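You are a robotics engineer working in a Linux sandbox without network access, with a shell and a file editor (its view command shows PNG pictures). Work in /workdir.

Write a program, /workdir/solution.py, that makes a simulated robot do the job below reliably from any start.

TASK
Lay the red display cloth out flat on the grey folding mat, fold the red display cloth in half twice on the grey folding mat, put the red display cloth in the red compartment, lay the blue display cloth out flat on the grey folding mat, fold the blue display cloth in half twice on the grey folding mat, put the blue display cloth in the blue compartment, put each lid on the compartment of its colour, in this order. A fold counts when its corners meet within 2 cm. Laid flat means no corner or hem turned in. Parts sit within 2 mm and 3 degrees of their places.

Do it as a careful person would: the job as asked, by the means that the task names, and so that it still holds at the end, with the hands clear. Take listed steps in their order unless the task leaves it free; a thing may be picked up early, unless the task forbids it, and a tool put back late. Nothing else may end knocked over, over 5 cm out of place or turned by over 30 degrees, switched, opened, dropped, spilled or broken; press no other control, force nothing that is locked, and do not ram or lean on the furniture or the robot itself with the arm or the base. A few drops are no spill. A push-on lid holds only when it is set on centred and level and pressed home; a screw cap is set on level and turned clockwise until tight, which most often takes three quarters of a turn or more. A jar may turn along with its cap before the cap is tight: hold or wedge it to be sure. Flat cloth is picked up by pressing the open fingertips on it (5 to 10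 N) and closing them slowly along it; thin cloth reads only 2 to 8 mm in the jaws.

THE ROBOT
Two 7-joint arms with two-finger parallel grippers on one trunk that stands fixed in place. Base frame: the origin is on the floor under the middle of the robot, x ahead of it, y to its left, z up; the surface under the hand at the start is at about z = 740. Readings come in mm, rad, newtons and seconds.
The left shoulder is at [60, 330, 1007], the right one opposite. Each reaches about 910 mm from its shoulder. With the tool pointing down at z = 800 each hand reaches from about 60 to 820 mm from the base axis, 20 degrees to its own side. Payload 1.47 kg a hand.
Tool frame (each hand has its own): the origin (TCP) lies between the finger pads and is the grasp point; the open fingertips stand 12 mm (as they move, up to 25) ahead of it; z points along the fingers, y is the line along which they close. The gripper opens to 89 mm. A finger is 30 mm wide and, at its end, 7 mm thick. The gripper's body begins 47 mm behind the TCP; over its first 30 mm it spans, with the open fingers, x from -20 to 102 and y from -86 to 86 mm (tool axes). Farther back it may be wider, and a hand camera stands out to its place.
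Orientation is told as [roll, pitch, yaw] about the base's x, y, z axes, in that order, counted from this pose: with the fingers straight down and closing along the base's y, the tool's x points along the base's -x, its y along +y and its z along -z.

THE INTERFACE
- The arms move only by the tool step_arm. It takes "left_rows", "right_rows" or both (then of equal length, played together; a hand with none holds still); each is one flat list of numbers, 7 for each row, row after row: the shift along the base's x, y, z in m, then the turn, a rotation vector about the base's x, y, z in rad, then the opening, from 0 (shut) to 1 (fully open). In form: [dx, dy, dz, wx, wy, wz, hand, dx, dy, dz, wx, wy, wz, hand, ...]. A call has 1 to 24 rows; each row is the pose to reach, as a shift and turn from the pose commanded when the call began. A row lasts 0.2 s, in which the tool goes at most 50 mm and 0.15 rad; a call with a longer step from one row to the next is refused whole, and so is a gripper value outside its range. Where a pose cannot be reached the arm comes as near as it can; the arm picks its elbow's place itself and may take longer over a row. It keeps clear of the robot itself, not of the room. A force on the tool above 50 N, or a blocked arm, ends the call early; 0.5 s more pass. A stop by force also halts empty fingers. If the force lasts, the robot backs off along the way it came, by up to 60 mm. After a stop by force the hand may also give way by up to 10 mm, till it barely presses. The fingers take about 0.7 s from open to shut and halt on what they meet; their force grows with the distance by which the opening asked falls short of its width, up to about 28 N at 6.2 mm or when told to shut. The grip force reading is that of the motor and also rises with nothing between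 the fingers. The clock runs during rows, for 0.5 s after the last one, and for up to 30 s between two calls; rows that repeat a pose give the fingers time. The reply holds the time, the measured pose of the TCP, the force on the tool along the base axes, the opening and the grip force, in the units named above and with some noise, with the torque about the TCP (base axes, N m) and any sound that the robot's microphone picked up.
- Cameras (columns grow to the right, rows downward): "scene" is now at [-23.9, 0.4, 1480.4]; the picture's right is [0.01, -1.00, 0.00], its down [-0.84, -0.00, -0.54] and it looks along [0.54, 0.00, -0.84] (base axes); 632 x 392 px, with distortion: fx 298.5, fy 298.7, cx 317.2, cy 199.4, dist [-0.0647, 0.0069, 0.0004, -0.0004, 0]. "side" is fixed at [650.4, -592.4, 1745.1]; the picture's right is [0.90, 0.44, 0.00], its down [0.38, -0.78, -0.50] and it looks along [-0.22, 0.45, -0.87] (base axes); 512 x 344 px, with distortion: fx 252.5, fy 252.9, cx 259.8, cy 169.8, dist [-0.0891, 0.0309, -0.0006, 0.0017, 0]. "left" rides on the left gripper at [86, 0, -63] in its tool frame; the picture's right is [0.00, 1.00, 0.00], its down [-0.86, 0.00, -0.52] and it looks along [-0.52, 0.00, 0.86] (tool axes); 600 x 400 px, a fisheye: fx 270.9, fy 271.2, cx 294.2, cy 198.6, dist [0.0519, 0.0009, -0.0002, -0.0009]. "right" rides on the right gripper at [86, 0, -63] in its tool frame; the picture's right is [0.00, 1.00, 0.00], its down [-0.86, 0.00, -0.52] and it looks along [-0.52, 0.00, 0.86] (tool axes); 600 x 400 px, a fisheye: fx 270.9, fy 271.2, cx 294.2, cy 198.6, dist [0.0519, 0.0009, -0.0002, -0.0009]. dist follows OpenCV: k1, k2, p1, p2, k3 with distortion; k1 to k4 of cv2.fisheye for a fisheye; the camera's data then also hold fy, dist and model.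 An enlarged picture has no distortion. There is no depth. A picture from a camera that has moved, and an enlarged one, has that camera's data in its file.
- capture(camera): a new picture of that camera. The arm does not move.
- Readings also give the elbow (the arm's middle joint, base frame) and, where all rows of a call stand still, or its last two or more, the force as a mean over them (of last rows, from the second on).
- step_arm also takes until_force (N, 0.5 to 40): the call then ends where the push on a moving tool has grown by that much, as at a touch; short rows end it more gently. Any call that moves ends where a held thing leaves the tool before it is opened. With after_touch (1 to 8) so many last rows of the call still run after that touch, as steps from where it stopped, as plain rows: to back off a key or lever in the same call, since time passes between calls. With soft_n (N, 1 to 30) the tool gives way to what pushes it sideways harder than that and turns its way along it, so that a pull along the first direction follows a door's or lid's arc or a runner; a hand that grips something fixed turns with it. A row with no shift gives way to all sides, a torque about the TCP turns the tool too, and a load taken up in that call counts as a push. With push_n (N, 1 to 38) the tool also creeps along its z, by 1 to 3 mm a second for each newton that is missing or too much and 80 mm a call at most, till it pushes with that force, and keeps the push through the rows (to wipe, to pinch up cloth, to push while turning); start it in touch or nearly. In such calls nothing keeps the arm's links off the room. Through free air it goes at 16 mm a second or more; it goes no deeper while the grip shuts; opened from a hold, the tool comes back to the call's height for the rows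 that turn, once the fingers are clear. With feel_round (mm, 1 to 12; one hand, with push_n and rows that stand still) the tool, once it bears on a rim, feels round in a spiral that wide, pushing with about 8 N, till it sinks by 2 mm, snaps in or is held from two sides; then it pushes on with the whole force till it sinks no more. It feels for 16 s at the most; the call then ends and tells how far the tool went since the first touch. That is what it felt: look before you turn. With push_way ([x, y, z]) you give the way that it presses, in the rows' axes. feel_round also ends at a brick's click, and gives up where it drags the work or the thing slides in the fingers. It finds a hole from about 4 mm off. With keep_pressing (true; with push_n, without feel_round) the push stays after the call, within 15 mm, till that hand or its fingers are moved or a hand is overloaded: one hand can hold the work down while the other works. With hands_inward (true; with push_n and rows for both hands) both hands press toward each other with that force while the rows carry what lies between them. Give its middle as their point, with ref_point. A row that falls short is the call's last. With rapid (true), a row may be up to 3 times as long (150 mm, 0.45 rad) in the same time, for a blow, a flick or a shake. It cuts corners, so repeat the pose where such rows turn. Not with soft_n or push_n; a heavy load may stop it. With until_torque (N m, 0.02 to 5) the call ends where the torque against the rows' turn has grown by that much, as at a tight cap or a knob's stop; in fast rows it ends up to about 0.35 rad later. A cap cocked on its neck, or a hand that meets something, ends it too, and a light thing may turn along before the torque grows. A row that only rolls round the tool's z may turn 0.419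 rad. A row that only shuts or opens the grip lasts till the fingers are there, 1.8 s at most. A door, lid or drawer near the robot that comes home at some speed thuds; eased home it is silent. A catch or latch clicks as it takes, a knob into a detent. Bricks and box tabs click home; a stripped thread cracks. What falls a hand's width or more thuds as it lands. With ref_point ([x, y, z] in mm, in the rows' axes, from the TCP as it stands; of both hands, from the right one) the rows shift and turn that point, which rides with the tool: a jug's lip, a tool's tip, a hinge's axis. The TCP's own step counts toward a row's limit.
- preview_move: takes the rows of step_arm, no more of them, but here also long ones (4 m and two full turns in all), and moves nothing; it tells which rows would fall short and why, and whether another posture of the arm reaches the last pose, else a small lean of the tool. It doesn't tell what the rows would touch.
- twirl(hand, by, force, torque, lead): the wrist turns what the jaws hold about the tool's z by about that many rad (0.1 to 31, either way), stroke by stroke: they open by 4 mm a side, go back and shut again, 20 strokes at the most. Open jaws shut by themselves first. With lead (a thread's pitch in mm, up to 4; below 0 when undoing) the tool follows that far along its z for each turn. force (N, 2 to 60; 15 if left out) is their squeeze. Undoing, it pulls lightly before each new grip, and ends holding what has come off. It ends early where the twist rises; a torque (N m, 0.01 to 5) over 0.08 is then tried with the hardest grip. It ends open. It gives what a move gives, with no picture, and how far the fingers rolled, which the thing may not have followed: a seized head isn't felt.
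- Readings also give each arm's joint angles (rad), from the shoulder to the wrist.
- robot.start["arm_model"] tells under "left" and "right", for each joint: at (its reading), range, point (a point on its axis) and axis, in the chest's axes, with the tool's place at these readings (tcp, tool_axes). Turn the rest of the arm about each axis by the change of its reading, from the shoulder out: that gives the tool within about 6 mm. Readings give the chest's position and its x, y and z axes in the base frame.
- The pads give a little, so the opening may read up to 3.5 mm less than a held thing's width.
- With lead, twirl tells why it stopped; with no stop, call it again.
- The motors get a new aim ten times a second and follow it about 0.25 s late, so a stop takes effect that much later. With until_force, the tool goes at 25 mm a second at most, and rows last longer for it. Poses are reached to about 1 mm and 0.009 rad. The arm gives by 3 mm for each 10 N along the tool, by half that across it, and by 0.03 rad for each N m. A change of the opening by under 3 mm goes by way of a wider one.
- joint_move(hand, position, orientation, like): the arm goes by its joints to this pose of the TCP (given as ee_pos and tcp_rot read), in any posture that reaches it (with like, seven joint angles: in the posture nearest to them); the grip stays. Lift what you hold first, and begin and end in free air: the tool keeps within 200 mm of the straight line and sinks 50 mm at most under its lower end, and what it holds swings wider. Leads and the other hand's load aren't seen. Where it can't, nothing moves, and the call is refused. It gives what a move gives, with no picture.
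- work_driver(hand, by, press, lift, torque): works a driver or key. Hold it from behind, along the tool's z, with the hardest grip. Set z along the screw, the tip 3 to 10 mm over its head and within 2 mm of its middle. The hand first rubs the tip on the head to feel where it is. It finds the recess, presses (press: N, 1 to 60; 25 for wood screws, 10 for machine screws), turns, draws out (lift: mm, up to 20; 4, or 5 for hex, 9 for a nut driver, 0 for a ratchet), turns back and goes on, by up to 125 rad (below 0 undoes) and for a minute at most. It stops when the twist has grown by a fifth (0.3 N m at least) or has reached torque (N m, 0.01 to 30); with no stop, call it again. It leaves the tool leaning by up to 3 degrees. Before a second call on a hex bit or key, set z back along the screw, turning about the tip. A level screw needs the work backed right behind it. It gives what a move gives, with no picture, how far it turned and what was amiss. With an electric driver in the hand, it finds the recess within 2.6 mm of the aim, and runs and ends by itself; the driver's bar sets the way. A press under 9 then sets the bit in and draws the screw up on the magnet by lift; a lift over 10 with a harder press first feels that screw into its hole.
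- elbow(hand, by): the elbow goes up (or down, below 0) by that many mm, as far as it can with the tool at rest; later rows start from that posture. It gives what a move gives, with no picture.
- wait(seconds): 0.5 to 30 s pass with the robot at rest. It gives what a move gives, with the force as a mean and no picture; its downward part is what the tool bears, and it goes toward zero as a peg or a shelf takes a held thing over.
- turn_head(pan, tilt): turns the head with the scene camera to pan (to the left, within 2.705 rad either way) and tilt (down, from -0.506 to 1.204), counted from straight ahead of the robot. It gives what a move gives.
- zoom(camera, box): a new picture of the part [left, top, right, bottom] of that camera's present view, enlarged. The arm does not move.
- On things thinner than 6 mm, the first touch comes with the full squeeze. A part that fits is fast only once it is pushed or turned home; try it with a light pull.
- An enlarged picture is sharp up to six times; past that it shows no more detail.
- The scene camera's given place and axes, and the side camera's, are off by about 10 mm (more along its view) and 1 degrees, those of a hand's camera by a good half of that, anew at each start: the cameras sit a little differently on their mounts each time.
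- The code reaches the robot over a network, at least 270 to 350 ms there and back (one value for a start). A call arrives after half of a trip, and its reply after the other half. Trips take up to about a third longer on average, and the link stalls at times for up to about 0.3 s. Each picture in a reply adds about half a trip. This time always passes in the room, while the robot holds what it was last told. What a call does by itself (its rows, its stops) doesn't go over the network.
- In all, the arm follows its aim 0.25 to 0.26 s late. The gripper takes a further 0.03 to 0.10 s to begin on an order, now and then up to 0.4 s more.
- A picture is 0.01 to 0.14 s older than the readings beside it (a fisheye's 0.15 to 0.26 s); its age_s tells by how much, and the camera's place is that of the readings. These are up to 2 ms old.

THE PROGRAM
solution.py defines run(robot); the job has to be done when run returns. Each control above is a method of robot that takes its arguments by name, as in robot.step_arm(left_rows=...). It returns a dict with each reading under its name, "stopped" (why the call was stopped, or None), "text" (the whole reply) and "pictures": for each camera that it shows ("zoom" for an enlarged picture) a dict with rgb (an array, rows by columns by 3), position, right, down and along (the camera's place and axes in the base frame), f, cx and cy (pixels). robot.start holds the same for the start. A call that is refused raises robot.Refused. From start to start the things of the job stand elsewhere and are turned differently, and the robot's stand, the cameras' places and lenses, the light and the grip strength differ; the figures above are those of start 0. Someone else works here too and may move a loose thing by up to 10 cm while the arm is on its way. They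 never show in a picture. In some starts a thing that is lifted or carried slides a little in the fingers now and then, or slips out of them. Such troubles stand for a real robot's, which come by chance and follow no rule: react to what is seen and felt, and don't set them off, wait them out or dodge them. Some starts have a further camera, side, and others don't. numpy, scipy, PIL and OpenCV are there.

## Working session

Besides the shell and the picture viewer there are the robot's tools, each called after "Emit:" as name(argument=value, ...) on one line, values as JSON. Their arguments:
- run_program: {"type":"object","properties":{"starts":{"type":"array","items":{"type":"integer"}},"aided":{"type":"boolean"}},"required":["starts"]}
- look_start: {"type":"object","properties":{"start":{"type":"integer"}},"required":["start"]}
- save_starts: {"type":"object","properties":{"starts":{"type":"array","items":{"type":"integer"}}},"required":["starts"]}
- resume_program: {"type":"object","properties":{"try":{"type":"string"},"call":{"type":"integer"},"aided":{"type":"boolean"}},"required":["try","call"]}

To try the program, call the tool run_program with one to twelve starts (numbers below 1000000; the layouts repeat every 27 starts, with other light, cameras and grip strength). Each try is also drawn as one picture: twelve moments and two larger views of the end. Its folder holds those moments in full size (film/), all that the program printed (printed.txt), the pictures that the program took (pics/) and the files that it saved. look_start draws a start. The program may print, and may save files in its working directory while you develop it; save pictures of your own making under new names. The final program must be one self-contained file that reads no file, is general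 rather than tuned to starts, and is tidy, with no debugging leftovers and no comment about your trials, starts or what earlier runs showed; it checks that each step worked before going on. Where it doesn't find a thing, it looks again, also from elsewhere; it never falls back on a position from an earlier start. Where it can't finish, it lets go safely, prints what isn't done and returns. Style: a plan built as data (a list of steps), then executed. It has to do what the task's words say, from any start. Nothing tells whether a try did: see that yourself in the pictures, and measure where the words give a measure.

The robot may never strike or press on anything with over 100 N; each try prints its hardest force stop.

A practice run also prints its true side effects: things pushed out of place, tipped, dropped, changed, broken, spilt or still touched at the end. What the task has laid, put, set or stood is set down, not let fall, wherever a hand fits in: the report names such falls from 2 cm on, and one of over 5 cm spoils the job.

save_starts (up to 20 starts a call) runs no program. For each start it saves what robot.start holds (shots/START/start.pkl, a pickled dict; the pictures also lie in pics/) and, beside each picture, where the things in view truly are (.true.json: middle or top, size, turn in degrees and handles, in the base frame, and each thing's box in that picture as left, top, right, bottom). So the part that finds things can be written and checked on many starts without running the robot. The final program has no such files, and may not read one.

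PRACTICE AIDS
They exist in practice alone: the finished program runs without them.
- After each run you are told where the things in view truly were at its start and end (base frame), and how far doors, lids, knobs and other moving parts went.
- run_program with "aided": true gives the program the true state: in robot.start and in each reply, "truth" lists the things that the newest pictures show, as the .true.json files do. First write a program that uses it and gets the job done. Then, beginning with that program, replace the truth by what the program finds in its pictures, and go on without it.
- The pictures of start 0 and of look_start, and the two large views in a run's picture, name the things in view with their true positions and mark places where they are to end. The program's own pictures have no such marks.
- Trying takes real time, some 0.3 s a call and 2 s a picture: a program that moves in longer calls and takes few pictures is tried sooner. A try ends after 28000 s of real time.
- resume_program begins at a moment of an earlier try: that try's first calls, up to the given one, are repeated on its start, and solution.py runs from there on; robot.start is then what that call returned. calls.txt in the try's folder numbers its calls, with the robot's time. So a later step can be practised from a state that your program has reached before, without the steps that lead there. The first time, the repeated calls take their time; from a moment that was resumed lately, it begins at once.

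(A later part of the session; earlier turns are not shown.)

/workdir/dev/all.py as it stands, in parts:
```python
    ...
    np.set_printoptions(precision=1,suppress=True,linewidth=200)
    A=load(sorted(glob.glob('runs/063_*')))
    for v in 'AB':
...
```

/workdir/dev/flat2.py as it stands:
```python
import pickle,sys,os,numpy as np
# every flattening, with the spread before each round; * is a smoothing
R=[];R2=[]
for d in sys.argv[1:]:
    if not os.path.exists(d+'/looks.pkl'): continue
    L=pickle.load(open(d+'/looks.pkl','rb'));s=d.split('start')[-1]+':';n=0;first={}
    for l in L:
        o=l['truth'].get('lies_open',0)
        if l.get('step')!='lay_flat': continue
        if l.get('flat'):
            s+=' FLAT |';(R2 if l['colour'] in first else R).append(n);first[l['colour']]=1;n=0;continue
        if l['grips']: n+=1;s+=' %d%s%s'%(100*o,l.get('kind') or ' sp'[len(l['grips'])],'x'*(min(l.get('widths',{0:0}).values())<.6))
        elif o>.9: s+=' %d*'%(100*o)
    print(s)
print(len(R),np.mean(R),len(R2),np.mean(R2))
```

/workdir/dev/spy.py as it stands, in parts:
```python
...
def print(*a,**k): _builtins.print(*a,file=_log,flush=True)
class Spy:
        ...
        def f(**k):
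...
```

Emit:
run_program(starts=[78,79,80,81,82,83,84,85,86,87,93,95], aided=true)

```text
start 78: the program ran to its end; ended at 1460 s after 502 calls; force stops 0; side effects: display cloth blue is still touched; picture: runs/064_start78/film.png
truly, at the start (base frame, mm): red display cloth middle [389.0, 294.0, 758.0], its own corners [[435.0, 299.0, 742.0], [474.0, 261.0, 756.0], [387.0, 181.0, 741.0], [339.0, 359.0, 741.0]], 28% lying open; grey folding mat top [490.0, -14.0, 742.0], turned -90.0 degrees; red compartment top [387.0, -297.0, 746.0], turned -90.0 degrees; blue display cloth middle [557.0, 285.0, 759.0], its own corners [[528.0, 309.0, 741.0], [558.0, 370.0, 742.0], [564.0, 375.0, 741.0], [601.0, 183.0, 743.0]], 30% lying open; blue compartment top [563.0, -297.0, 746.0], turned -90.0 degrees; red box lid middle [729.0, -517.0, 756.0], turned -11.0 degrees; blue box lid middle [448.0, -540.0, 756.0], turned 176.0 degrees; cloth box middle [475.0, -297.0, 762.0], turned -90.0 degrees
truly, at the end (base frame, mm): red display cloth middle [386.0, -295.0, 752.0], its own corners [[319.0, -244.0, 751.0], [320.0, -242.0, 757.0], [325.0, -240.0, 761.0], [327.0, -230.0, 747.0]], 27% lying open; grey folding mat top [490.0, -14.0, 742.0], turned -90.0 degrees; red compartment top [387.0, -297.0, 746.0], turned -90.0 degrees; blue display cloth middle [451.0, -5.0, 746.0], its own corners [[320.0, 103.0, 773.0], [554.0, 142.0, 743.0], [596.0, -111.0, 743.0], [361.0, -146.0, 774.0]], 95% lying open; blue compartment top [563.0, -297.0, 746.0], turned -90.0 degrees; red box lid middle [729.0, -517.0, 756.0], turned -11.0 degrees; blue box lid middle [448.0, -540.0, 756.0], turned 176.0 degrees; cloth box middle [475.0, -297.0, 762.0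], turned -90.0 degrees

start 79: the program ran to its end; ended at 1473 s after 511 calls; force stops 0; side effects: display cloth blue is still touched; picture: runs/064_start79/film.png
truly, at the start (base frame, mm): red display cloth middle [433.0, 261.0, 757.0], its own corners [[459.0, 272.0, 741.0], [479.0, 218.0, 751.0], [437.0, 139.0, 746.0], [482.0, 294.0, 741.0]], 20% lying open; grey folding mat top [490.0, -14.0, 742.0], turned -90.0 degrees; red compartment top [387.0, -297.0, 746.0], turned -90.0 degrees; blue display cloth middle [596.0, 272.0, 762.0], its own corners [[577.0, 280.0, 742.0], [566.0, 342.0, 758.0], [618.0, 371.0, 741.0], [590.0, 191.0, 781.0]], 19% lying open; blue compartment top [563.0, -297.0, 746.0], turned -90.0 degrees; red box lid middle [684.0, -525.0, 756.0], turned 122.0 degrees; blue box lid middle [445.0, -563.0, 756.0], turned -103.0 degrees; cloth box middle [475.0, -297.0, 762.0], turned -90.0 degrees
truly, at the end (base frame, mm): red display cloth middle [384.0, -297.0, 752.0], its own corners [[312.0, -246.0, 755.0], [319.0, -251.0, 750.0], [322.0, -239.0, 752.0], [317.0, -248.0, 756.0]], 26% lying open; grey folding mat top [490.0, -14.0, 742.0], turned -90.0 degrees; red compartment top [387.0, -297.0, 746.0], turned -90.0 degrees; blue display cloth middle [537.0, 11.0, 747.0], its own corners [[568.0, -117.0, 744.0], [578.0, -123.0, 748.0], [592.0, 125.0, 743.0], [591.0, 130.0, 766.0]], 47% lying open; blue compartment top [563.0, -297.0, 746.0], turned -90.0 degrees; red box lid middle [684.0, -525.0, 756.0], turned 122.0 degrees; blue box lid middle [445.0, -563.0, 756.0], turned -103.0 degrees; cloth box middle [475.0, -297.0, 762.0], turned -90.0 degrees

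start 80: the program ran to its end; ended at 1450 s after 464 calls; force stops 0; side effects: display cloth red is still touched; picture: runs/064_start80/film.png
truly, at the start (base frame, mm): red display cloth middle [485.0, 303.0, 764.0], its own corners [[514.0, 314.0, 742.0], [538.0, 260.0, 751.0], [522.0, 219.0, 741.0], [513.0, 370.0, 772.0]], 20% lying open; grey folding mat top [540.0, -14.0, 742.0], turned -90.0 degrees; red compartment top [437.0, -297.0, 746.0], turned -90.0 degrees; blue display cloth middle [688.0, 247.0, 763.0], its own corners [[675.0, 270.0, 741.0], [678.0, 334.0, 763.0], [727.0, 329.0, 741.0], [645.0, 180.0, 765.0]], 19% lying open; blue compartment top [613.0, -297.0, 746.0], turned -90.0 degrees; red box lid middle [819.0, -531.0, 756.0], turned 31.0 degrees; blue box lid middle [471.0, -551.0, 756.0], turned 23.0 degrees; cloth box middle [525.0, -297.0, 762.0], turned -90.0 degrees
truly, at the end (base frame, mm): red display cloth middle [457.0, 21.0, 748.0], its own corners [[582.0, 147.0, 743.0], [567.0, -97.0, 754.0], [329.0, -100.0, 754.0], [338.0, 135.0, 774.0]], 94% lying open; grey folding mat top [540.0, -14.0, 742.0], turned -90.0 degrees; red compartment top [437.0, -297.0, 746.0], turned -90.0 degrees; blue display cloth middle [688.0, 247.0, 763.0], its own corners [[675.0, 270.0, 741.0], [678.0, 334.0, 763.0], [727.0, 329.0, 741.0], [645.0, 180.0, 765.0]], 19% lying open; blue compartment top [613.0, -297.0, 746.0], turned -90.0 degrees; red box lid middle [819.0, -531.0, 756.0], turned 31.0 degrees; blue box lid middle [471.0, -551.0, 756.0], turned 23.0 degrees; cloth box middle [525.0, -297.0, 762.0], turned -90.0 degrees

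start 81: the program ran to its end; ended at 1459 s after 527 calls; force stops 1, the hardest at 50 N; side effects: display cloth blue is still touched; picture: runs/064_start81/film.png
truly, at the start (base frame, mm): red display cloth middle [363.0, 348.0, 761.0], its own corners [[402.0, 351.0, 743.0], [421.0, 288.0, 744.0], [406.0, 251.0, 743.0], [281.0, 377.0, 742.0]], 24% lying open; grey folding mat top [440.0, 86.0, 742.0], turned -90.0 degrees; red compartment top [337.0, -197.0, 746.0], turned -90.0 degrees; blue display cloth middle [593.0, 397.0, 760.0], its own corners [[570.0, 419.0, 741.0], [584.0, 476.0, 759.0], [686.0, 464.0, 745.0], [530.0, 369.0, 760.0]], 22% lying open; blue compartment top [513.0, -197.0, 746.0], turned -90.0 degrees; red box lid middle [592.0, -411.0, 756.0], turned 166.0 degrees; blue box lid middle [346.0, -426.0, 756.0], turned -175.0 degrees; cloth box middle [425.0, -197.0, 762.0], turned -90.0 degrees
truly, at the end (base frame, mm): red display cloth middle [339.0, -199.0, 752.0], its own corners [[283.0, -132.0, 748.0], [278.0, -141.0, 750.0], [272.0, -144.0, 748.0], [281.0, -146.0, 749.0]], 27% lying open; grey folding mat top [440.0, 86.0, 742.0], turned -90.0 degrees; red compartment top [337.0, -197.0, 746.0], turned -90.0 degrees; blue display cloth middle [505.0, 112.0, 774.0], its own corners [[563.0, 201.0, 743.0], [560.0, 198.0, 754.0], [560.0, 65.0, 854.0], [536.0, 62.0, 842.0]], 27% lying open; blue compartment top [513.0, -197.0, 746.0], turned -90.0 degrees; red box lid middle [592.0, -411.0, 756.0], turned 166.0 degrees; blue box lid middle [346.0, -426.0, 756.0], turned -175.0 degrees; cloth box middle [425.0, -197.0, 762.0], turned -90.0 degrees

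start 82: the program ran to its end; ended at 1391 s after 470 calls; force stops 0; side effects: display cloth red is still touched; picture: runs/064_start82/film.png
truly, at the start (base frame, mm): red display cloth middle [379.0, 241.0, 761.0], its own corners [[408.0, 240.0, 741.0], [431.0, 178.0, 755.0], [381.0, 148.0, 741.0], [429.0, 313.0, 741.0]], 20% lying open; grey folding mat top [490.0, -64.0, 742.0], turned -90.0 degrees; red compartment top [387.0, -347.0, 746.0], turned -90.0 degrees; blue display cloth middle [625.0, 241.0, 758.0], its own corners [[593.0, 259.0, 743.0], [595.0, 328.0, 754.0], [597.0, 331.0, 743.0], [695.0, 175.0, 742.0]], 27% lying open; blue compartment top [563.0, -347.0, 746.0], turned -90.0 degrees; red box lid middle [632.0, -575.0, 756.0], turned 83.0 degrees; blue box lid middle [403.0, -572.0, 756.0], turned -116.0 degrees; cloth box middle [475.0, -347.0, 762.0], turned -90.0 degrees
truly, at the end (base frame, mm): red display cloth middle [445.0, -34.0, 756.0], its own corners [[429.0, 78.0, 774.0], [484.0, 59.0, 744.0], [370.0, -69.0, 743.0], [440.0, -109.0, 743.0]], 30% lying open; grey folding mat top [490.0, -64.0, 742.0], turned -90.0 degrees; red compartment top [387.0, -347.0, 746.0], turned -90.0 degrees; blue display cloth middle [625.0, 241.0, 758.0], its own corners [[593.0, 259.0, 743.0], [595.0, 328.0, 754.0], [597.0, 331.0, 743.0], [695.0, 175.0, 742.0]], 27% lying open; blue compartment top [563.0, -347.0, 746.0], turned -90.0 degrees; red box lid middle [632.0, -575.0, 756.0], turned 83.0 degrees; blue box lid middle [403.0, -572.0, 756.0], turned -116.0 degrees; cloth box middle [475.0, -347.0, 762.0], turned -90.0 degrees

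start 83: the program ran to its end; ended at 1457 s after 483 calls; force stops 0; side effects: display cloth red is still touched; picture: runs/064_start83/film.png
truly, at the start (base frame, mm): red display cloth middle [585.0, 423.0, 760.0], its own corners [[606.0, 408.0, 741.0], [622.0, 351.0, 760.0], [584.0, 317.0, 741.0], [546.0, 505.0, 741.0]], 21% lying open; grey folding mat top [640.0, 86.0, 742.0], turned -90.0 degrees; red compartment top [537.0, -197.0, 746.0], turned -90.0 degrees; blue display cloth middle [784.0, 397.0, 758.0], its own corners [[757.0, 433.0, 742.0], [774.0, 485.0, 758.0], [900.0, 467.0, 741.0], [767.0, 306.0, 742.0]], 31% lying open; blue compartment top [713.0, -197.0, 746.0], turned -90.0 degrees; red box lid middle [824.0, -422.0, 756.0], turned -76.0 degrees; blue box lid middle [568.0, -455.0, 756.0], turned -102.0 degrees; cloth box middle [625.0, -197.0, 762.0], turned -90.0 degrees
truly, at the end (base frame, mm): red display cloth middle [587.0, 92.0, 746.0], its own corners [[683.0, 212.0, 758.0], [689.0, -25.0, 767.0], [463.0, -32.0, 751.0], [479.0, 215.0, 743.0]], 89% lying open; grey folding mat top [640.0, 86.0, 742.0], turned -90.0 degrees; red compartment top [537.0, -197.0, 746.0], turned -90.0 degrees; blue display cloth middle [784.0, 397.0, 758.0], its own corners [[757.0, 433.0, 742.0], [774.0, 485.0, 758.0], [900.0, 467.0, 741.0], [767.0, 306.0, 742.0]], 31% lying open; blue compartment top [713.0, -197.0, 746.0], turned -90.0 degrees; red box lid middle [824.0, -422.0, 756.0], turned -76.0 degrees; blue box lid middle [568.0, -455.0, 756.0], turned -102.0 degrees; cloth box middle [625.0, -197.0, 762.0], turned -90.0 degrees

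start 84: the program ran to its end; ended at 1357 s after 474 calls; force stops 0; side effects: none; picture: runs/064_start84/film.png
truly, at the start (base frame, mm): red display cloth middle [576.0, 318.0, 758.0], its own corners [[615.0, 292.0, 742.0], [563.0, 241.0, 741.0], [526.0, 226.0, 741.0], [558.0, 434.0, 742.0]], 32% lying open; grey folding mat top [640.0, 36.0, 742.0], turned -90.0 degrees; red compartment top [537.0, -247.0, 746.0], turned -90.0 degrees; blue display cloth middle [762.0, 299.0, 765.0], its own corners [[738.0, 319.0, 741.0], [751.0, 379.0, 761.0], [799.0, 397.0, 741.0], [715.0, 245.0, 796.0]], 17% lying open; blue compartment top [713.0, -247.0, 746.0], turned -90.0 degrees; red box lid middle [779.0, -524.0, 756.0], turned -88.0 degrees; blue box lid middle [535.0, -494.0, 756.0], turned -101.0 degrees; cloth box middle [625.0, -247.0, 762.0], turned -90.0 degrees
truly, at the end (base frame, mm): red display cloth middle [539.0, -247.0, 752.0], its own corners [[474.0, -200.0, 750.0], [472.0, -218.0, 754.0], [479.0, -182.0, 748.0], [482.0, -193.0, 750.0]], 26% lying open; grey folding mat top [640.0, 36.0, 742.0], turned -90.0 degrees; red compartment top [537.0, -247.0, 746.0], turned -90.0 degrees; blue display cloth middle [645.0, 33.0, 745.0], its own corners [[691.0, 169.0, 747.0], [719.0, -77.0, 745.0], [715.0, -91.0, 745.0], [696.0, 162.0, 743.0]], 51% lying open; blue compartment top [713.0, -247.0, 746.0], turned -90.0 degrees; red box lid middle [779.0, -524.0, 756.0], turned -88.0 degrees; blue box lid middle [535.0, -494.0, 756.0], turned -101.0 degrees; cloth box middle [625.0, -247.0, 762.0], turned -90.0 degrees

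start 85: the program ran to its end; ended at 1424 s after 506 calls; force stops 1, the hardest at 50 N; side effects: none; picture: runs/064_start85/film.png
truly, at the start (base frame, mm): red display cloth middle [428.0, 344.0, 761.0], its own corners [[455.0, 323.0, 741.0], [434.0, 263.0, 758.0], [375.0, 241.0, 744.0], [394.0, 419.0, 742.0]], 24% lying open; grey folding mat top [490.0, 86.0, 742.0], turned -90.0 degrees; red compartment top [387.0, -197.0, 746.0], turned -90.0 degrees; blue display cloth middle [621.0, 428.0, 761.0], its own corners [[603.0, 453.0, 742.0], [625.0, 504.0, 753.0], [720.0, 486.0, 741.0], [545.0, 415.0, 741.0]], 22% lying open; blue compartment top [563.0, -197.0, 746.0], turned -90.0 degrees; red box lid middle [598.0, -419.0, 756.0], turned 156.0 degrees; blue box lid middle [378.0, -419.0, 756.0], turned -90.0 degrees; cloth box middle [475.0, -197.0, 762.0], turned -90.0 degrees
truly, at the end (base frame, mm): red display cloth middle [532.0, 84.0, 746.0], its own corners [[608.0, 201.0, 745.0], [601.0, 204.0, 751.0], [582.0, -42.0, 757.0], [575.0, -24.0, 750.0]], 50% lying open; grey folding mat top [490.0, 86.0, 742.0], turned -90.0 degrees; red compartment top [387.0, -197.0, 746.0], turned -90.0 degrees; blue display cloth middle [621.0, 428.0, 761.0], its own corners [[603.0, 453.0, 742.0], [625.0, 504.0, 753.0], [720.0, 486.0, 741.0], [545.0, 415.0, 741.0]], 22% lying open; blue compartment top [563.0, -197.0, 746.0], turned -90.0 degrees; red box lid middle [598.0, -419.0, 756.0], turned 156.0 degrees; blue box lid middle [378.0, -419.0, 756.0], turned -90.0 degrees; cloth box middle [475.0, -197.0, 762.0], turned -90.0 degrees

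start 86: the program ran to its end; ended at 1485 s after 538 calls; force stops 0; side effects: none; picture: runs/064_start86/film.png
truly, at the start (base frame, mm): red display cloth middle [469.0, 235.0, 756.0], its own corners [[495.0, 223.0, 742.0], [491.0, 168.0, 749.0], [411.0, 131.0, 748.0], [556.0, 242.0, 741.0]], 25% lying open; grey folding mat top [490.0, -64.0, 742.0], turned -90.0 degrees; red compartment top [387.0, -347.0, 746.0], turned -90.0 degrees; blue display cloth middle [595.0, 196.0, 758.0], its own corners [[572.0, 228.0, 743.0], [578.0, 295.0, 762.0], [622.0, 293.0, 749.0], [649.0, 104.0, 743.0]], 28% lying open; blue compartment top [563.0, -347.0, 746.0], turned -90.0 degrees; red box lid middle [762.0, -580.0, 756.0], turned -136.0 degrees; blue box lid middle [466.0, -611.0, 756.0], turned 5.0 degrees
truly, at the end (base frame, mm): red display cloth middle [388.0, -344.0, 752.0], its own corners [[321.0, -292.0, 765.0], [313.0, -297.0, 760.0], [325.0, -293.0, 754.0], [340.0, -287.0, 754.0]], 26% lying open; grey folding mat top [490.0, -64.0, 742.0], turned -90.0 degrees; red compartment top [388.0, -346.0, 746.0], turned -90.0 degrees; blue display cloth middle [556.0, -351.0, 752.0], its own corners [[492.0, -302.0, 754.0], [489.0, -310.0, 750.0], [485.0, -298.0, 752.0], [489.0, -299.0, 751.0]], 26% lying open; blue compartment top [564.0, -347.0, 746.0], turned -90.0 degrees; red box lid middle [387.0, -346.0, 794.0], turned -180.0 degrees; blue box lid middle [432.0, -562.0, 756.0], turned 5.0 degrees; cloth box middle [476.0, -346.0, 762.0], turned -90.0 degrees

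start 87: the program ran to its end; ended at 1431 s after 472 calls; force stops 0; side effects: display cloth red is still touched; picture: runs/064_start87/film.png
truly, at the start (base frame, mm): red display cloth middle [502.0, 316.0, 763.0], its own corners [[526.0, 314.0, 742.0], [557.0, 274.0, 752.0], [484.0, 218.0, 741.0], [514.0, 385.0, 811.0]], 17% lying open; grey folding mat top [590.0, 36.0, 742.0], turned -90.0 degrees; red compartment top [487.0, -247.0, 746.0], turned -90.0 degrees; blue display cloth middle [655.0, 340.0, 757.0], its own corners [[626.0, 366.0, 741.0], [628.0, 425.0, 755.0], [673.0, 426.0, 749.0], [633.0, 243.0, 755.0]], 26% lying open; blue compartment top [663.0, -247.0, 746.0], turned -90.0 degrees; red box lid middle [741.0, -482.0, 756.0], turned 63.0 degrees; blue box lid middle [488.0, -485.0, 756.0], turned -117.0 degrees; cloth box middle [575.0, -247.0, 762.0], turned -90.0 degrees
truly, at the end (base frame, mm): red display cloth middle [572.0, 21.0, 746.0], its own corners [[441.0, -99.0, 750.0], [669.0, -100.0, 765.0], [689.0, 137.0, 767.0], [470.0, 137.0, 743.0]], 89% lying open; grey folding mat top [590.0, 36.0, 742.0], turned -90.0 degrees; red compartment top [487.0, -247.0, 746.0], turned -90.0 degrees; blue display cloth middle [655.0, 339.0, 757.0], its own corners [[626.0, 366.0, 741.0], [628.0, 425.0, 755.0], [673.0, 426.0, 750.0], [631.0, 242.0, 753.0]], 26% lying open; blue compartment top [663.0, -247.0, 746.0], turned -90.0 degrees; red box lid middle [741.0, -482.0, 756.0], turned 63.0 degrees; blue box lid middle [488.0, -485.0, 756.0], turned -117.0 degrees; cloth box middle [575.0, -247.0, 762.0], turned -90.0 degrees

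start 93: the program ran to its end; ended at 1401 s after 463 calls; force stops 0; side effects: display cloth red is still touched; picture: runs/064_start93/film.png
truly, at the start (base frame, mm): red display cloth middle [513.0, 293.0, 756.0], its own corners [[529.0, 293.0, 742.0], [522.0, 239.0, 741.0], [473.0, 188.0, 741.0], [581.0, 354.0, 760.0]], 28% lying open; grey folding mat top [540.0, -14.0, 742.0], turned -90.0 degrees; red compartment top [437.0, -297.0, 746.0], turned -90.0 degrees; blue display cloth middle [613.0, 294.0, 760.0], its own corners [[590.0, 311.0, 741.0], [587.0, 373.0, 762.0], [635.0, 382.0, 741.0], [531.0, 275.0, 768.0]], 23% lying open; blue compartment top [613.0, -297.0, 746.0], turned -90.0 degrees; red box lid middle [723.0, -538.0, 756.0], turned -145.0 degrees; blue box lid middle [469.0, -505.0, 756.0], turned -87.0 degrees; cloth box middle [525.0, -297.0, 762.0], turned -90.0 degrees
truly, at the end (base frame, mm): red display cloth middle [519.0, -14.0, 745.0], its own corners [[630.0, -132.0, 743.0], [408.0, -132.0, 743.0], [402.0, 109.0, 754.0], [629.0, 102.0, 743.0]], 92% lying open; grey folding mat top [540.0, -14.0, 742.0], turned -90.0 degrees; red compartment top [437.0, -297.0, 746.0], turned -90.0 degrees; blue display cloth middle [614.0, 293.0, 760.0], its own corners [[590.0, 311.0, 741.0], [587.0, 372.0, 764.0], [635.0, 382.0, 741.0], [536.0, 282.0, 741.0]], 24% lying open; blue compartment top [613.0, -297.0, 746.0], turned -90.0 degrees; red box lid middle [723.0, -538.0, 756.0], turned -145.0 degrees; blue box lid middle [469.0, -505.0, 756.0], turned -87.0 degrees; cloth box middle [525.0, -297.0, 762.0], turned -90.0 degrees

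start 95: the program ran to its end; ended at 1356 s after 450 calls; force stops 0; side effects: none; picture: runs/064_start95/film.png
truly, at the start (base frame, mm): red display cloth middle [364.0, 158.0, 758.0], its own corners [[410.0, 174.0, 743.0], [441.0, 124.0, 753.0], [321.0, 41.0, 744.0], [348.0, 232.0, 761.0]], 27% lying open; grey folding mat top [440.0, -114.0, 742.0], turned -90.0 degrees; red compartment top [337.0, -397.0, 746.0], turned -90.0 degrees; blue display cloth middle [606.0, 197.0, 759.0], its own corners [[587.0, 214.0, 742.0], [613.0, 260.0, 742.0], [709.0, 243.0, 743.0], [636.0, 126.0, 741.0]], 22% lying open; blue compartment top [513.0, -397.0, 746.0], turned -90.0 degrees; red box lid middle [589.0, -642.0, 756.0], turned -169.0 degrees; blue box lid middle [351.0, -633.0, 756.0], turned -167.0 degrees; cloth box middle [425.0, -397.0, 762.0], turned -90.0 degrees
truly, at the end (base frame, mm): red display cloth middle [345.0, -91.0, 755.0], its own corners [[424.0, -225.0, 757.0], [386.0, -28.0, 754.0], [347.0, -14.0, 749.0], [395.0, -58.0, 756.0]], 32% lying open; grey folding mat top [440.0, -114.0, 742.0], turned -90.0 degrees; red compartment top [337.0, -397.0, 746.0], turned -90.0 degrees; blue display cloth middle [606.0, 197.0, 759.0], its own corners [[587.0, 214.0, 742.0], [613.0, 260.0, 742.0], [709.0, 243.0, 743.0], [636.0, 126.0, 741.0]], 22% lying open; blue compartment top [513.0, -397.0, 746.0], turned -90.0 degrees; red box lid middle [589.0, -642.0, 756.0], turned -169.0 degrees; blue box lid middle [351.0, -633.0, 756.0], turned -167.0 degrees; cloth box middle [425.0, -397.0, 762.0], turned -90.0 degrees
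```

```bash
cd /workdir; python3 dev/story.py runs/064_* 2>&1 | cut -c1-200; sed -i "s/runs\/063_\*/runs\/064_*/" dev/all.py; python3 dev/all.py 2>/dev/null | grep -v str; python3 dev/flat2.py runs/064_* | tail -1
```

```text
78:
  r82 B R10(0,8,-4) L12(-35,-20,5) <BUNCH> M55:53/54[-37,-19,7|11,4,0|2,-2,4] X122  
  r189 A R7(0,7,8) L7(-9,1,1) M8:11/23[-9,4,1|-2,2,4|-7,-7,21] M4:11/23 B25:21/27[-12,3,0|-10,2,7|-18,-10,18] X243  
  r271 B <miss> R9(4,5,-3) L4(-6,-6,13) M23:18/18[1,-1,2|14,4,2|17,-6,4] X310  
  r354 A R5(-2,8,1) L7(-4,0,8) M12:9/14[-5,2,5|-6,3,9|-1,-4,13] M10:9/14 B8:16/17[-14,8,4|-12,7,10|-10,2,14] OK 
  b437 B R6(-2,8,4) L3(-2,2,1) <BUNCH> M25:19/21[-2,2,1|-7,5,8|7,-8,17] X478  
  b499 A 
79:
  r61 A R28(27,14,-1) L14(-8,7,-2) X77  
  r94 B R6(2,3,1) L8(-9,3,-3) <BUNCH> <BUNCH> M10:13/14[-9,4,-1|2,11,5|0,9,6] M2:13/14 B6:12/13[-12,3,-2|-7,10,3|-9,5,4] OK 
  b214 A R7(-2,9,4) L14(-9,8,2) M21:14/14[-9,8,1|-9,4,3|-1,-3,3] X245  X431 the blue cloth does not come flat. 
  b490 B R11(-2,8,4) L18(-17,6,17) X506  
80:
  r125 B R14(10,8,-4) L21(-17,-4,4) X141  
  r309 A X325 half [138 259 126 261]  R(25,21,5) L(-8,-9,2) 
81:
  r69 A R4(-2,2,6) L5(-5,2,10) M13:11/11[0,2,2|2,11,1|4,5,3] M11:11/11 B9:16/16[-14,2,1|-12,11,0|-9,5,2] OK <miss> <miss> 
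  b188 B R5(2,3,-1) L6(0,-1,2) M20:24/24[0,-1,1|-10,16,4|-20,13,2] X218  <the cloth lies out of reach> 
  b288 A R9(2,10,2) L14(-11,7,9) M9:13/16[-9,8,4|-8,10,7|-5,7,14] M2:13/16 B21:16/21[-14,7,6|-13,10,9|-13,8,14] X341  <something hard is under the fingers> 
  b416 B R5(-12,11,13) L11(2,17,9) <BUNCH> M29:21/25[2,19,3|6,11,2|12,1,18] X456  
  b479 A R19(23,10,2) L10(-7,-5,14) X495  
  b507 B R13(18,0,6) L4(-3,-4,10) 
82:
  r105 B R6(-1,4,5) L9(5,0,0) M19:13/16[6,0,0|1,6,6|7,-6,13] X135  
  r156 A R5(-1,2,11) L4(-1,-1,1) M13:13/13[-1,1,2|8,2,-2|10,-5,4] M6:13/13 B18:20/20[-6,9,2|5,4,-1|9,-4,4] X210  
  r272 B R11(3,7,6) L3(0,-2,3) M19:16/19[0,0,3|10,-12,2|-4,-11,15] X302  
  r391 A R7(3,6,-10) L7(-5,1,7) M17:16/16[-7,6,6|-8,-10,7|-5,-6,7] M17:16/16 B26:28/28[-15,11,10|3,-10,6|-5,-6,6] X444  
83:
  r106 A R18(11,13,-2) L17(10,-4,1) X122  
  r149 B R11(6,4,1) L3(-5,-2,13) M22:10/18[0,0,5|4,0,10|5,-9,15] X182  
  r358 A R10(11,2,8) L9(-5,1,12) M19:13/18[0,0,4|13,0,2|3,-7,15] X390  
  r421 B R16(6,15,4) L11(-3,6,2) M21:15/18[-3,6,1|3,-8,2|6,5,14] X452  
84:
  r136 B R15(11,11,3) L14(-10,9,6) <BUNCH> X177 four [131 149 135 131] -10,8,3|-9,33,8|-15,19,19 
  r206 A R10(2,10,8) L6(-1,-1,3) M23:18/27[-1,0,2|-10,-9,4|8,-9,24] X237  
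  r292 B X308 half [118 258 130 259]  R(1,7,2) L(1,1,2) 
  r381 A R8(-4,8,9) L12(-2,6,1) M10:33/33[-3,7,0|-29,14,0|4,10,2] M1:33/33 B1:37/37[-7,8,0|-25,10,4|11,3,-2] OK 
  b458 B 
85:
  r71 A X87 half [136 257 130 262]  R(23,14,-1) L(4,-4,0) 
  r108 B R10(2,10,4) L3(0,3,3) X139 four [147 162 129 139] 0,4,3|-14,6,13|25,-67,2 
  r163 A R6(4,1,0) L9(5,-7,6) M23:17/21[6,-3,0|12,4,7|16,-7,11] X194  <something hard is under the fingers> 
  r282 B R6(-6,4,7) L6(2,-3,10) M22:14/21[4,-2,2|0,-1,10|10,-10,16] X314  
  r348 A R14(18,7,4) L9(1,0,7) M20:15/16[3,2,2|13,2,9|-2,0,8] X379  
  r414 B R4(-1,4,7) L16(-11,0,7) M18:8/15[-8,2,1|0,2,4|-4,-1,14] X447  
  r492 A 
86:
  r129 B R8(0,9,-2) L8(-3,2,10) X159 four [139 153 129 140] -4,2,9|-11,-6,13|5,-52,2 
  r213 A R3(-2,1,3) L10(-3,0,2) M23:21/22[-2,1,2|-9,7,5|-3,-13,11] X244  
  r270 B R8(0,7,4) L4(1,5,3) M15:18/19[1,2,2|-5,17,6|3,8,12] M16:18/19 B12:28/28[-6,14,0|-10,26,6|-5,19,11] OK <miss> 
  b349 A R8(-1,5,8) L12(-6,-3,11) M20:18/21[-1,-2,9|-14,10,-2|-8,-5,6] X380  
  b413 B R12(5,13,5) L4(-1,1,4) <BUNCH> <BUNCH> M8:9/9[2,1,2|-5,4,0|0,-3,4] M3:9/9 X476 the fingers did not get all the layers. M4:10/11[2,1,4|-8,4,1|-5,0,3] B6:14/14[1,4,1|-12,0,-1|-3,-4,3] OK OK X53
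87:
  r81 A R20(18,5,6) L24(20,-4,2) X97  
  r147 B R14(8,9,1) L9(-7,4,3) <BUNCH> M13:13/14[-7,5,1|-1,13,4|2,9,4] M7:13/14 B21:19/20[-14,5,2|-12,15,7|-14,11,8] X210  
  r247 A R9(4,6,5) L8(5,2,1) X279 four [146 172 129 144] 6,3,-1|-7,4,5|32,-87,0 <a move ended early: stopped in row 15 (left hand): the held > X429 the red cloth does not come flat. 
93:
  r63 A <miss> R10(-8,5,2) L8(8,1,10) M18:17/18[9,1,8|2,4,8|14,-8,9] X101  
  r133 B R20(14,9,4) L10(-2,1,0) X153  
  r207 A R6(-5,8,7) L9(13,22,5) M22:28/30[13,25,3|15,23,10|20,13,18] X238  
  r376 B R7(-5,3,-2) L11(1,-5,0) <BUNCH> M18:24/24[-1,-9,-1|2,-2,5|10,-22,1] X416  
95:
  r59 A R22(18,9,5) L9(5,3,1) X76  
  r101 B X117 half [128 261 118 251]  R(3,12,4) L(-13,3,9) <the hands would meet> <a move ended early: out of reach> X283 the red cloth does not come flat. X440 the red cloth does not come flat. 
A 24 R [2.5 7.5 4.5] [6.8 7.6 3.8] [10.6  4.7  4.5] L [-2.5  0.5  2.5] [-0.5  1.   4.8] [7.7 6.1 4.4]
   M 16 [-1.   2.   2.  -4.   4.   4.5  1.  -5.  10. ] [ 6.2  6.3  2.6 11.7  7.8  3.8  8.3  7.2  6.4]
   B 7 [-14.   8.   2. -12.   7.   6.  -9.   2.   6.] [ 3.4  3.   3.4  9.5  6.8  3.9 10.2  6.   6.8]
B 25 R [2. 8. 4.] [2.6 7.3 2.8] [6.3 3.6 3.9] L [-3.  1.  4.] [-5.3  0.6  5.3] [8.4 6.4 4.8]
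   M 18 [-0.5  1.5  2.   0.5  4.   4.5  4.  -2.5 12.5] [ 9.2  7.3  2.5  7.  10.2  3.5  8.8 15.2  6.2]
   B 4 [ -9.    4.5   0.5 -11.   12.5   4.5  -7.    8.    6. ] [5.8 4.4 1.5 2.  9.4 3.1 4.2 8.4 3.2]
0 39 [ 0.6 -0.7] 0.41530885156374436 11.009409638655288
1 39 [-1.   8.8] -0.417850364687331 9.060683720371486
17 4.9411764705882355 35 4.542857142857143
```

```bash
cd /workdir; python3 dev/flat2.py runs/064_* | cut -c1-330; grep -h "^Trying\|^Could" runs/064_*/log.txt | sed 's/[0-9]\+/N/g' | cut -c1-130 | sort | uniq -c | sort -rn
```

```text
78: 28s 32d 43t 66h 95* FLAT | 27s 28s 89S 97* 98S 98* 98S 96* FLAT | 52s 59h 97* FLAT | 28s 92S 94* 94S 96* FLAT | 30s 56d 55h 95* FLAT | 28s 97* FLAT |
79: 20s 37d 83h 95* FLAT | 51s 98* FLAT | 19s 41s 35d 43t 80h 94* FLAT | 27s 46h 45s 28s 41d 39t 81h 92* 93S 93* 94S 92* 94S 95* 95S 91* 93s 45d 49t 76h 92* 93S 91* 91Sx 89h 95* 93S 93* 93S 95* FLAT | 48s
80: 20sx 23s 50d 51t 74h 86h 95* 96S 92* 96S 95* FLAT | 51s 88h 94* 96S 89S 96* 93S 90h 95* 96S 90s 50d 50s 44d 48t 81h 92* 92S 97* FLAT | 51s 87h 83h 85h 83s 50d 47t 93* 97S 97* 96S 95* 94S 94* 94S 95*
81: 24s 35sx 33s 62h 96* FLAT | 22s 55hx 51h 54h 97* 98Sx 99* 98S 95* FLAT | 27s 44s 44s 37s 47d 51t 93* FLAT | 54s 52s 28s 43s 48d 51h 91* 92S 95* FLAT | 28s 95* FLAT | 50s FLAT |
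82: 20s 39d 36s 48dx 44s 54h 65h 96* FLAT | 26s 96* FLAT | 28s 37s 47d 32t 76S 96* FLAT | 26s 45h 76h 83h 89S 94* 93S 91* 91S 92* FLAT | 46s 34s 32s
83: 21s 51d 69h 93* 94S 97* 97S 96S 97* FLAT | 49s 91S 97* FLAT | 28s 25s 45s 45d 55h 96* 95S 77h 95* 95S 96S 94* 94S 94* 95s 51d 56t 94* 95S 98* FLAT | 26s 26s 96* FLAT | 27s 25s 96* 97S
84: 32s 44dx 47s 47dx 45s 45d 46t 83h 85h 95* 96S 94* FLAT | 27s 26s 95* FLAT | 26s 25s 49s 45d 54h 94* FLAT | 49s 52h 85h 95S 96* 96S 94S 98* FLAT | 17s 52d 70h FLAT |
85: 24s 62h 94* 96S 96* FLAT | 51s 91S FLAT | 32s 64h 99* FLAT | 27sx 24s 22s 27s 49d 42t 44h 87h 97* FLAT | 27s 52h 91* FLAT | 27s 95* 96S 95* FLAT | 27s 53h 94* 95S 94* FLAT |
86: 25s 53dx 50s 50d 52t 63h 96* 96S 96S 98* FLAT | 28s 76h 88h 93S 96* FLAT | 27s 97* FLAT | 28s 55hx 56h FLAT | 27sx 20s 66h FLAT |
87: 17s 46dx 46h 92* 93S 99S FLAT | 53h 90Sx 75h 94* 95S 97* FLAT | 47s 51d 69h 97* FLAT | 32s 36s 36s 41d 37tx 48h 50s 27s 31s 40d 46t 80h 87h 87S 96Sx 78s 41s 42d 49t 94* 94S
93: 28s 35d 62h 96* FLAT | 26s 53h 95* FLAT | 51s 55h 86h 95* 96S 96* FLAT | 27s 32s 33s 47d 44t 64h 62h 63s 47d 48t 59h 91S 95* FLAT | 27s 40h 70h 95* 96S
95: 27s 46dx 46h FLAT | 51s 90S 99* FLAT | 49s 36sx 37s 28d 65h 74h 76h 68s 32d 28s 33d 50t 80h 81h 31s 34s 47s 43d 42s 45d 51t 73s 40d 43t 59s 39d 44t 74s 46d 44t 66s 46d 36s
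17 4.9411764705882355 35 4.542857142857143
     21 Trying again: the cloth is not in the fingers.
     16 Could not fold the red cloth in half again: the corners of the red cloth are N mm apart.
     10 Trying again: the hem has bunched up in the fingers.
      6 Could not fold the red cloth in half: the corners of the red cloth are N mm apart.
      5 Could not fold the blue cloth in half again: the corners of the blue cloth are N mm apart.
      4 Could not put the red cloth in the red compartment: the corners of the red cloth are N mm apart.
      4 Could not fold the red cloth in half: the red cloth does not lie in half.
      4 Could not fold the red cloth in half again: the red cloth does not lie in four.
      3 Could not lay the red cloth out flat on the mat: the red cloth does not come flat.
      2 Trying again: something hard is under the fingers.
      2 Could not fold the blue cloth in half: the corners of the blue cloth are N mm apart.
      1 Trying again: the hands would meet.
      1 Trying again: the cloth lies out of reach.
      1 Trying again: a move ended early: stopped in row N (left hand): the held thing left the tool; the commanded pose is now the measur
      1 Trying again: a move ended early: out of reach.
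      1 Could not put the blue lid on the blue compartment: the blue lid has moved.
      1 Could not put the blue cloth in the blue compartment: the fingers did not get all the layers.
      1 Could not put the blue cloth in the blue compartment: the corners of the blue cloth are N mm apart.
      1 Could not lay the blue cloth out flat on the mat: the blue cloth does not come flat.
```

```bash
cd /workdir; cat > dev/f11.py <<'E'
import sys,re,glob,pickle,numpy as np
from scipy.spatial.distance import pdist
np.set_printoptions(precision=1,suppress=True,linewidth=200)
def rd(l): return {h:(np.array(eval(p)),np.array(eval(F)),float(w),float(g)) for h,p,F,w,g in re.findall(r'\| (.) n\d+ (\[.*?\]) F(\[.*?\]) w(\S+) g(\d+)',l)}
def load(dirs):
    out=[]
    for d in dirs:
        a=None
        for l in open(d+'/log.txt'):
            if l[0]=='#': n=int(l.split()[0][1:])
            if l.startswith('   CLOTH') and '[[' in l: last=np.array(eval(l[l.index('[['):]));sides,cuts=[[float(x) for x in re.findall(r'\d+',s)] for s in re.findall(r'\[([\d. ]+)\]',l)[:2]]
            if l.startswith('Done: lay'):
                order=[np.argmax(last[:,:2]@v) for v in((1,1),(-1,1),(-1,-1),(1,-1))];a=dict(d=d,run=int(d[6:8]),tag=d[6:].replace('start','')+':%d'%n,flat=last[order],C=[],C2=[],P=[],P2=[],H=[],Q=[],v='A');out.append(a)
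            if a is None or 'end' in a: continue
            if l.startswith('   GAP'):
                _,col,who,z,g,s,c=eval(l[7:]);c=np.array(c)[order]
                key='hR' if who=='half1' else 'hL' if who=='half2' else 'B' if z>745 else 'M' if 'M' not in a else 'M2'
                a[key]=c@[[0,-1,0],[1,0,0],[0,0,1]] if key=='B' else c;a['g'+key]=g;a['n'+key]=n;a['s'+key]=s
            if l.startswith('   LAYERS'): a['L'+key]=np.array(eval(l[10:]))
            if l.startswith('   CORNER') and '[[' in l: z=np.array([float(x) for x in re.findall(r'-?\d+\.',l)]);a['C2' if 'hL' in a else 'C'].append((z[2:4],np.array(eval(l[l.index('[['):]))[order]))
            if 'pinch<fold_over' in l and '|' in l: a['P2' if 'hL' in a else 'P'].append(rd(l))
            if re.match(r'#\d+ fold_over<halve +r',l): a['H'].append(rd(l))
            if re.match(r'#\d+ fold_over<quarter +r',l): a['Q'].append(rd(l))
            if l.startswith('   VARIANT'): a['v']=l.split()[-1]
            if l.startswith('Trying') and 'bunch' in l: a['bunch']=a.get('bunch',0)+1
            if l.startswith('Could'):
                a['end']=l.strip()
                if 'lie in half' in l: a['hR']=last[order]
                if 'lie in four' in l: a['M']=last[order];a['nM']=n
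            if l.startswith('Done: put'): a['end']='OK'
    return out
A=load(sorted(glob.glob('runs/06[234]_*')))
if __name__=='__main__':
    S=[a for a in A if a['run']==64 and len(a['C'])==4 and 'hR' in a]
    for i,b in((0,0),(1,3)):
        for k in(0,2):
            e=np.array([a['C'][i+k][0]-a['C'][i+k][1][b,:2] for a in S]);f=np.array([a['C'][i+k][0]-a['hR'][b,:2] for a in S]);print('hand',i,'look',k//2,'vs then',e.mean(0),e.std(0),'vs final',np.median(f,0),f.std(0))
    for run in(63,64):
        S=[a for a in A if a['run']==run and 'LM' in a and len(a['LM'])==5]
        print(run)
        for a in S:
            m=a['M'];top=m[:,:2].max(0)
            if run==64: print(a['tag'],a['v'],'b%d'%a.get('bunch',0),'g%.0f t%.0f'%(a['gM'],pdist(m[:,:2]).max()),a['LM'].tolist(),'true',(m[:,:2]-top).tolist(),'hL',a['LhL'][2:].tolist(),(a['hL'][:2,:2]-a['hL'][:2,:2].max(0)).tolist())
        print('hid L1 err',np.mean([a['LM'][4]-(a['M'][0,:2]-a['M'][:,:2].max(0)) for a in S],0),np.std([a['LM'][4]-(a['M'][0,:2]-a['M'][:,:2].max(0)) for a in S],0),'L2',np.mean([a['LM'][3]-(a['M'][1,:2]-a['M'][:,:2].max(0)) for a in S],0),np.std([a['LM'][3]-(a['M'][1,:2]-a['M'][:,:2].max(0)) for a in S],0),'L4',np.mean([a['LM'][2]-(a['M'][3,:2]-a['M'][:,:2].max(0)) for a in S],0),np.std([a['LM'][2]-(a['M'][3,:2]-a['M'][:,:2].max(0)) for a in S],0))
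E
python3 dev/f11.py | sed 's/, /,/g'
```

```text
hand 0 look 0 vs then [4.  0.4] [2.6 2.7] vs final [ 1. -1.] [6.4 3.6]
hand 0 look 1 vs then [2.1 0.1] [1.9 2.6] vs final [-1. -1.] [5.2 3.6]
hand 1 look 0 vs then [ 4.7 -0.1] [2.5 2.4] vs final [5. 1.] [3.3 2.2]
hand 1 look 1 vs then [3.1 0.1] [2.1 2.1] vs final [3. 1.] [3. 2.]
63
hid L1 err [-3.5  3. ] [5.1 4.4] L2 [-3.9  5.3] [4.6 4.9] L4 [-0.6  1. ] [3.4 4.7]
64
64_78:82 B b1 g55 t53 [[-2,-21],[-15,-2],[0,0],[-39,-24],[-42,-35]] true [[-11.0,-4.0],[-48.0,-23.0],[0.0,0.0],[-9.0,-6.0]] hL [[0,0],[-4,-11]] [[0.0,0.0],[-35.0,-20.0]]
64_78:189 A b0 g8 t11 [[-2,-4],[-3,-2],[-2,0],[-8,2],[-2,3]] true [[0.0,-4.0],[-9.0,0.0],[-2.0,-2.0],[-7.0,-11.0]] hL [[-7,-4],[-1,-4]] [[0.0,-1.0],[-9.0,0.0]]
64_78:271 B b0 g23 t18 [[-1,-13],[-7,-2],[-1,-8],[-21,-2],[-19,-4]] true [[-17.0,-4.0],[-16.0,-5.0],[-3.0,0.0],[0.0,-10.0]] hL [[-2,-3],[0,-6]] [[0.0,0.0],[-6.0,-6.0]]
64_78:354 A b0 g12 t9 [[0,-9],[-9,-1],[-5,-8],[-2,3],[0,-1]] true [[0.0,-3.0],[-5.0,-1.0],[-6.0,0.0],[-1.0,-7.0]] hL [[-2,-2],[0,-5]] [[0.0,0.0],[-4.0,0.0]]
64_78:437 B b1 g25 t19 [[2,-16],[-18,-3],[-1,-14],[-22,-24],[-20,-25]] true [[-7.0,-5.0],[-9.0,-3.0],[-14.0,0.0],[0.0,-13.0]] hL [[-2,-2],[0,-4]] [[0.0,-2.0],[-2.0,0.0]]
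64_79:94 B b2 g10 t13 [[-1,-2],[-2,-1],[-3,-3],[-11,-3],[-4,-6]] true [[-2.0,-11.0],[-11.0,-7.0],[0.0,0.0],[-2.0,-2.0]] hL [[-9,-1],[-2,-4]] [[0.0,-3.0],[-9.0,0.0]]
64_79:214 A b0 g21 t14 [[0,-9],[-9,-1],[-3,-13],[-9,7],[-2,0]] true [[0.0,-8.0],[-9.0,0.0],[-9.0,-4.0],[-1.0,-11.0]] hL [[-6,-2],[1,-10]] [[0.0,-8.0],[-9.0,0.0]]
64_81:69 A b0 g13 t11 [[-1,-10],[-6,-2],[-2,-3],[-11,-3],[-12,-3]] true [[-4.0,-11.0],[-4.0,-9.0],[-2.0,0.0],[0.0,-6.0]] hL [[-4,-5],[-5,-4]] [[0.0,-2.0],[-5.0,0.0]]
64_81:188 B b0 g20 t24 [[-7,-2],[-8,-2],[-11,-3],[-2,-16],[0,-20]] true [[0.0,-16.0],[0.0,-17.0],[-10.0,0.0],[-20.0,-3.0]] hL [[-3,-3],[-2,-8]] [[0.0,0.0],[0.0,-1.0]]
64_81:288 A b0 g9 t13 [[-2,-3],[-4,-2],[-7,-1],[-4,6],[-3,-2]] true [[0.0,-10.0],[-9.0,-2.0],[-8.0,0.0],[-5.0,-3.0]] hL [[-7,-1],[-6,-9]] [[0.0,-7.0],[-11.0,0.0]]
64_81:416 B b1 g29 t21 [[0,-16],[-15,0],[-4,-15],[-18,8],[-24,0]] true [[-12.0,-19.0],[-10.0,0.0],[-6.0,-8.0],[0.0,-18.0]] hL [[0,-5],[-6,-12]] [[-2.0,-17.0],[0.0,0.0]]
64_82:105 B b0 g19 t13 [[0,-13],[-10,0],[-2,-12],[-8,3],[-14,0]] true [[-7.0,-6.0],[-1.0,-6.0],[-6.0,0.0],[0.0,-12.0]] hL [[-3,-2],[-9,-6]] [[-5.0,0.0],[0.0,0.0]]
64_82:156 A b0 g13 t13 [[-2,-2],[-3,-2],[-1,-6],[-7,5],[-5,3]] true [[-10.0,-2.0],[-11.0,-1.0],[-2.0,0.0],[0.0,-7.0]] hL [[-3,-2],[-1,-4]] [[0.0,0.0],[-1.0,-1.0]]
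64_82:272 B b0 g19 t16 [[0,-12],[-11,0],[-10,-15],[-10,3],[-10,4]] true [[-10.0,0.0],[-10.0,0.0],[0.0,-12.0],[-14.0,-11.0]] hL [[-1,-3],[-1,-2]] [[0.0,0.0],[0.0,-2.0]]
64_82:391 A b0 g17 t16 [[-1,-7],[-9,0],[-2,-14],[-2,3],[2,1]] true [[0.0,-6.0],[-7.0,0.0],[-8.0,-16.0],[-5.0,-12.0]] hL [[-4,-2],[1,-4]] [[0.0,-1.0],[-5.0,0.0]]
64_83:149 B b0 g22 t10 [[-1,-1],[-2,0],[-1,-7],[-8,13],[-9,11]] true [[-5.0,0.0],[-5.0,0.0],[-1.0,0.0],[0.0,-9.0]] hL [[-2,-1],[-4,-4]] [[0.0,0.0],[-5.0,-2.0]]
64_83:358 A b0 g19 t13 [[0,-2],[-2,-1],[-8,-6],[-15,9],[-17,5]] true [[-13.0,0.0],[-13.0,0.0],[0.0,0.0],[-10.0,-7.0]] hL [[-3,-5],[-5,-9]] [[0.0,-1.0],[-5.0,0.0]]
64_83:421 B b0 g21 t15 [[-1,-4],[-2,-2],[0,-7],[-10,12],[-6,2]] true [[-6.0,-6.0],[-9.0,0.0],[-3.0,-14.0],[0.0,-1.0]] hL [[-1,-2],[3,-11]] [[0.0,-6.0],[-3.0,0.0]]
64_84:206 A b0 g23 t18 [[2,-15],[-12,-4],[1,-11],[-12,3],[-6,3]] true [[-8.0,0.0],[-9.0,0.0],[-18.0,-9.0],[0.0,-9.0]] hL [[-2,-4],[4,-4]] [[0.0,0.0],[-1.0,-1.0]]
64_84:381 A b0 g10 t33 [[-1,-4],[-2,-2],[-2,-4],[-11,-1],[-7,-10]] true [[-4.0,-14.0],[-7.0,-7.0],[-33.0,0.0],[0.0,-4.0]] hL [[-4,-2],[1,-11]] [[0.0,-6.0],[-2.0,0.0]]
64_85:163 A b0 g23 t17 [[-2,-10],[-7,0],[-3,-8],[-19,-1],[-22,-1]] true [[-16.0,-4.0],[-10.0,-7.0],[-4.0,0.0],[0.0,-11.0]] hL [[-5,-2],[-8,-2]] [[-5.0,0.0],[0.0,-7.0]]
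64_85:282 B b0 g22 t14 [[-1,-10],[-16,-1],[-3,-5],[-17,3],[-20,1]] true [[-10.0,0.0],[-6.0,-2.0],[-10.0,-1.0],[0.0,-10.0]] hL [[-4,-2],[-6,-4]] [[-2.0,0.0],[0.0,-3.0]]
64_85:348 A b0 g20 t15 [[0,-2],[-2,-1],[-15,-2],[-12,2],[-20,2]] true [[-13.0,-2.0],[-10.0,0.0],[0.0,0.0],[-15.0,-2.0]] hL [[-4,-4],[-12,-4]] [[-1.0,0.0],[0.0,0.0]]
64_85:414 B b0 g18 t8 [[-2,-3],[-3,-2],[-4,-4],[-7,2],[-19,1]] true [[0.0,-2.0],[-8.0,0.0],[0.0,0.0],[-4.0,-3.0]] hL [[-5,-1],[-17,-2]] [[0.0,0.0],[-11.0,0.0]]
64_86:213 A b0 g23 t21 [[-3,-8],[-11,0],[-4,-20],[-2,2],[-10,-2]] true [[0.0,-7.0],[-2.0,-6.0],[-9.0,0.0],[-3.0,-20.0]] hL [[-1,-2],[-9,-6]] [[0.0,0.0],[-3.0,0.0]]
64_86:270 B b0 g15 t18 [[-1,-11],[-12,-1],[-1,-9],[-9,-10],[-10,-10]] true [[-3.0,-17.0],[-2.0,-15.0],[-8.0,0.0],[0.0,-9.0]] hL [[-2,-4],[-3,-4]] [[-1.0,-5.0],[0.0,0.0]]
64_86:349 A b0 g20 t18 [[-1,-11],[-18,0],[-7,-13],[-5,-6],[-12,-7]] true [[0.0,-10.0],[-1.0,-12.0],[-14.0,0.0],[-8.0,-15.0]] hL [[-5,-1],[-12,-2]] [[0.0,0.0],[-6.0,-3.0]]
64_86:413 B b2 g8 t9 [[-1,-5],[-2,-4],[-2,-6],[-4,2],[-2,0]] true [[-2.0,-4.0],[0.0,-3.0],[-7.0,0.0],[-2.0,-7.0]] hL [[-5,-2],[-3,-4]] [[0.0,-1.0],[-1.0,0.0]]
64_87:147 B b1 g13 t13 [[-2,-7],[-9,-1],[-1,-4],[-9,-5],[-14,-6]] true [[-2.0,-13.0],[-9.0,-8.0],[-3.0,0.0],[0.0,-4.0]] hL [[-2,-2],[-8,-4]] [[0.0,-4.0],[-7.0,0.0]]
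64_93:63 A b0 g18 t17 [[0,-13],[-13,-1],[-1,-12],[-5,0],[-12,-4]] true [[-14.0,-4.0],[-5.0,-3.0],[-12.0,0.0],[0.0,-12.0]] hL [[0,-4],[-7,-8]] [[-8.0,-1.0],[0.0,0.0]]
64_93:207 A b0 g22 t28 [[-2,-10],[-10,0],[-2,-9],[-12,9],[-12,1]] true [[-20.0,-25.0],[-7.0,0.0],[-5.0,-2.0],[0.0,-12.0]] hL [[-3,-4],[-4,-11]] [[-13.0,-22.0],[0.0,0.0]]
64_93:376 B b1 g18 t24 [[-9,-3],[-11,-1],[-6,-17],[-10,-3],[-7,-10]] true [[-10.0,0.0],[-11.0,-9.0],[-8.0,-2.0],[0.0,-22.0]] hL [[-2,-6],[2,-13]] [[-1.0,0.0],[0.0,-5.0]]
hid L1 err [-4.8  3.4] [7.5 9.6] L2 [-2.1  4.5] [4.8 5.5] L4 [-0.2  0.9] [3.2 3.1]
```

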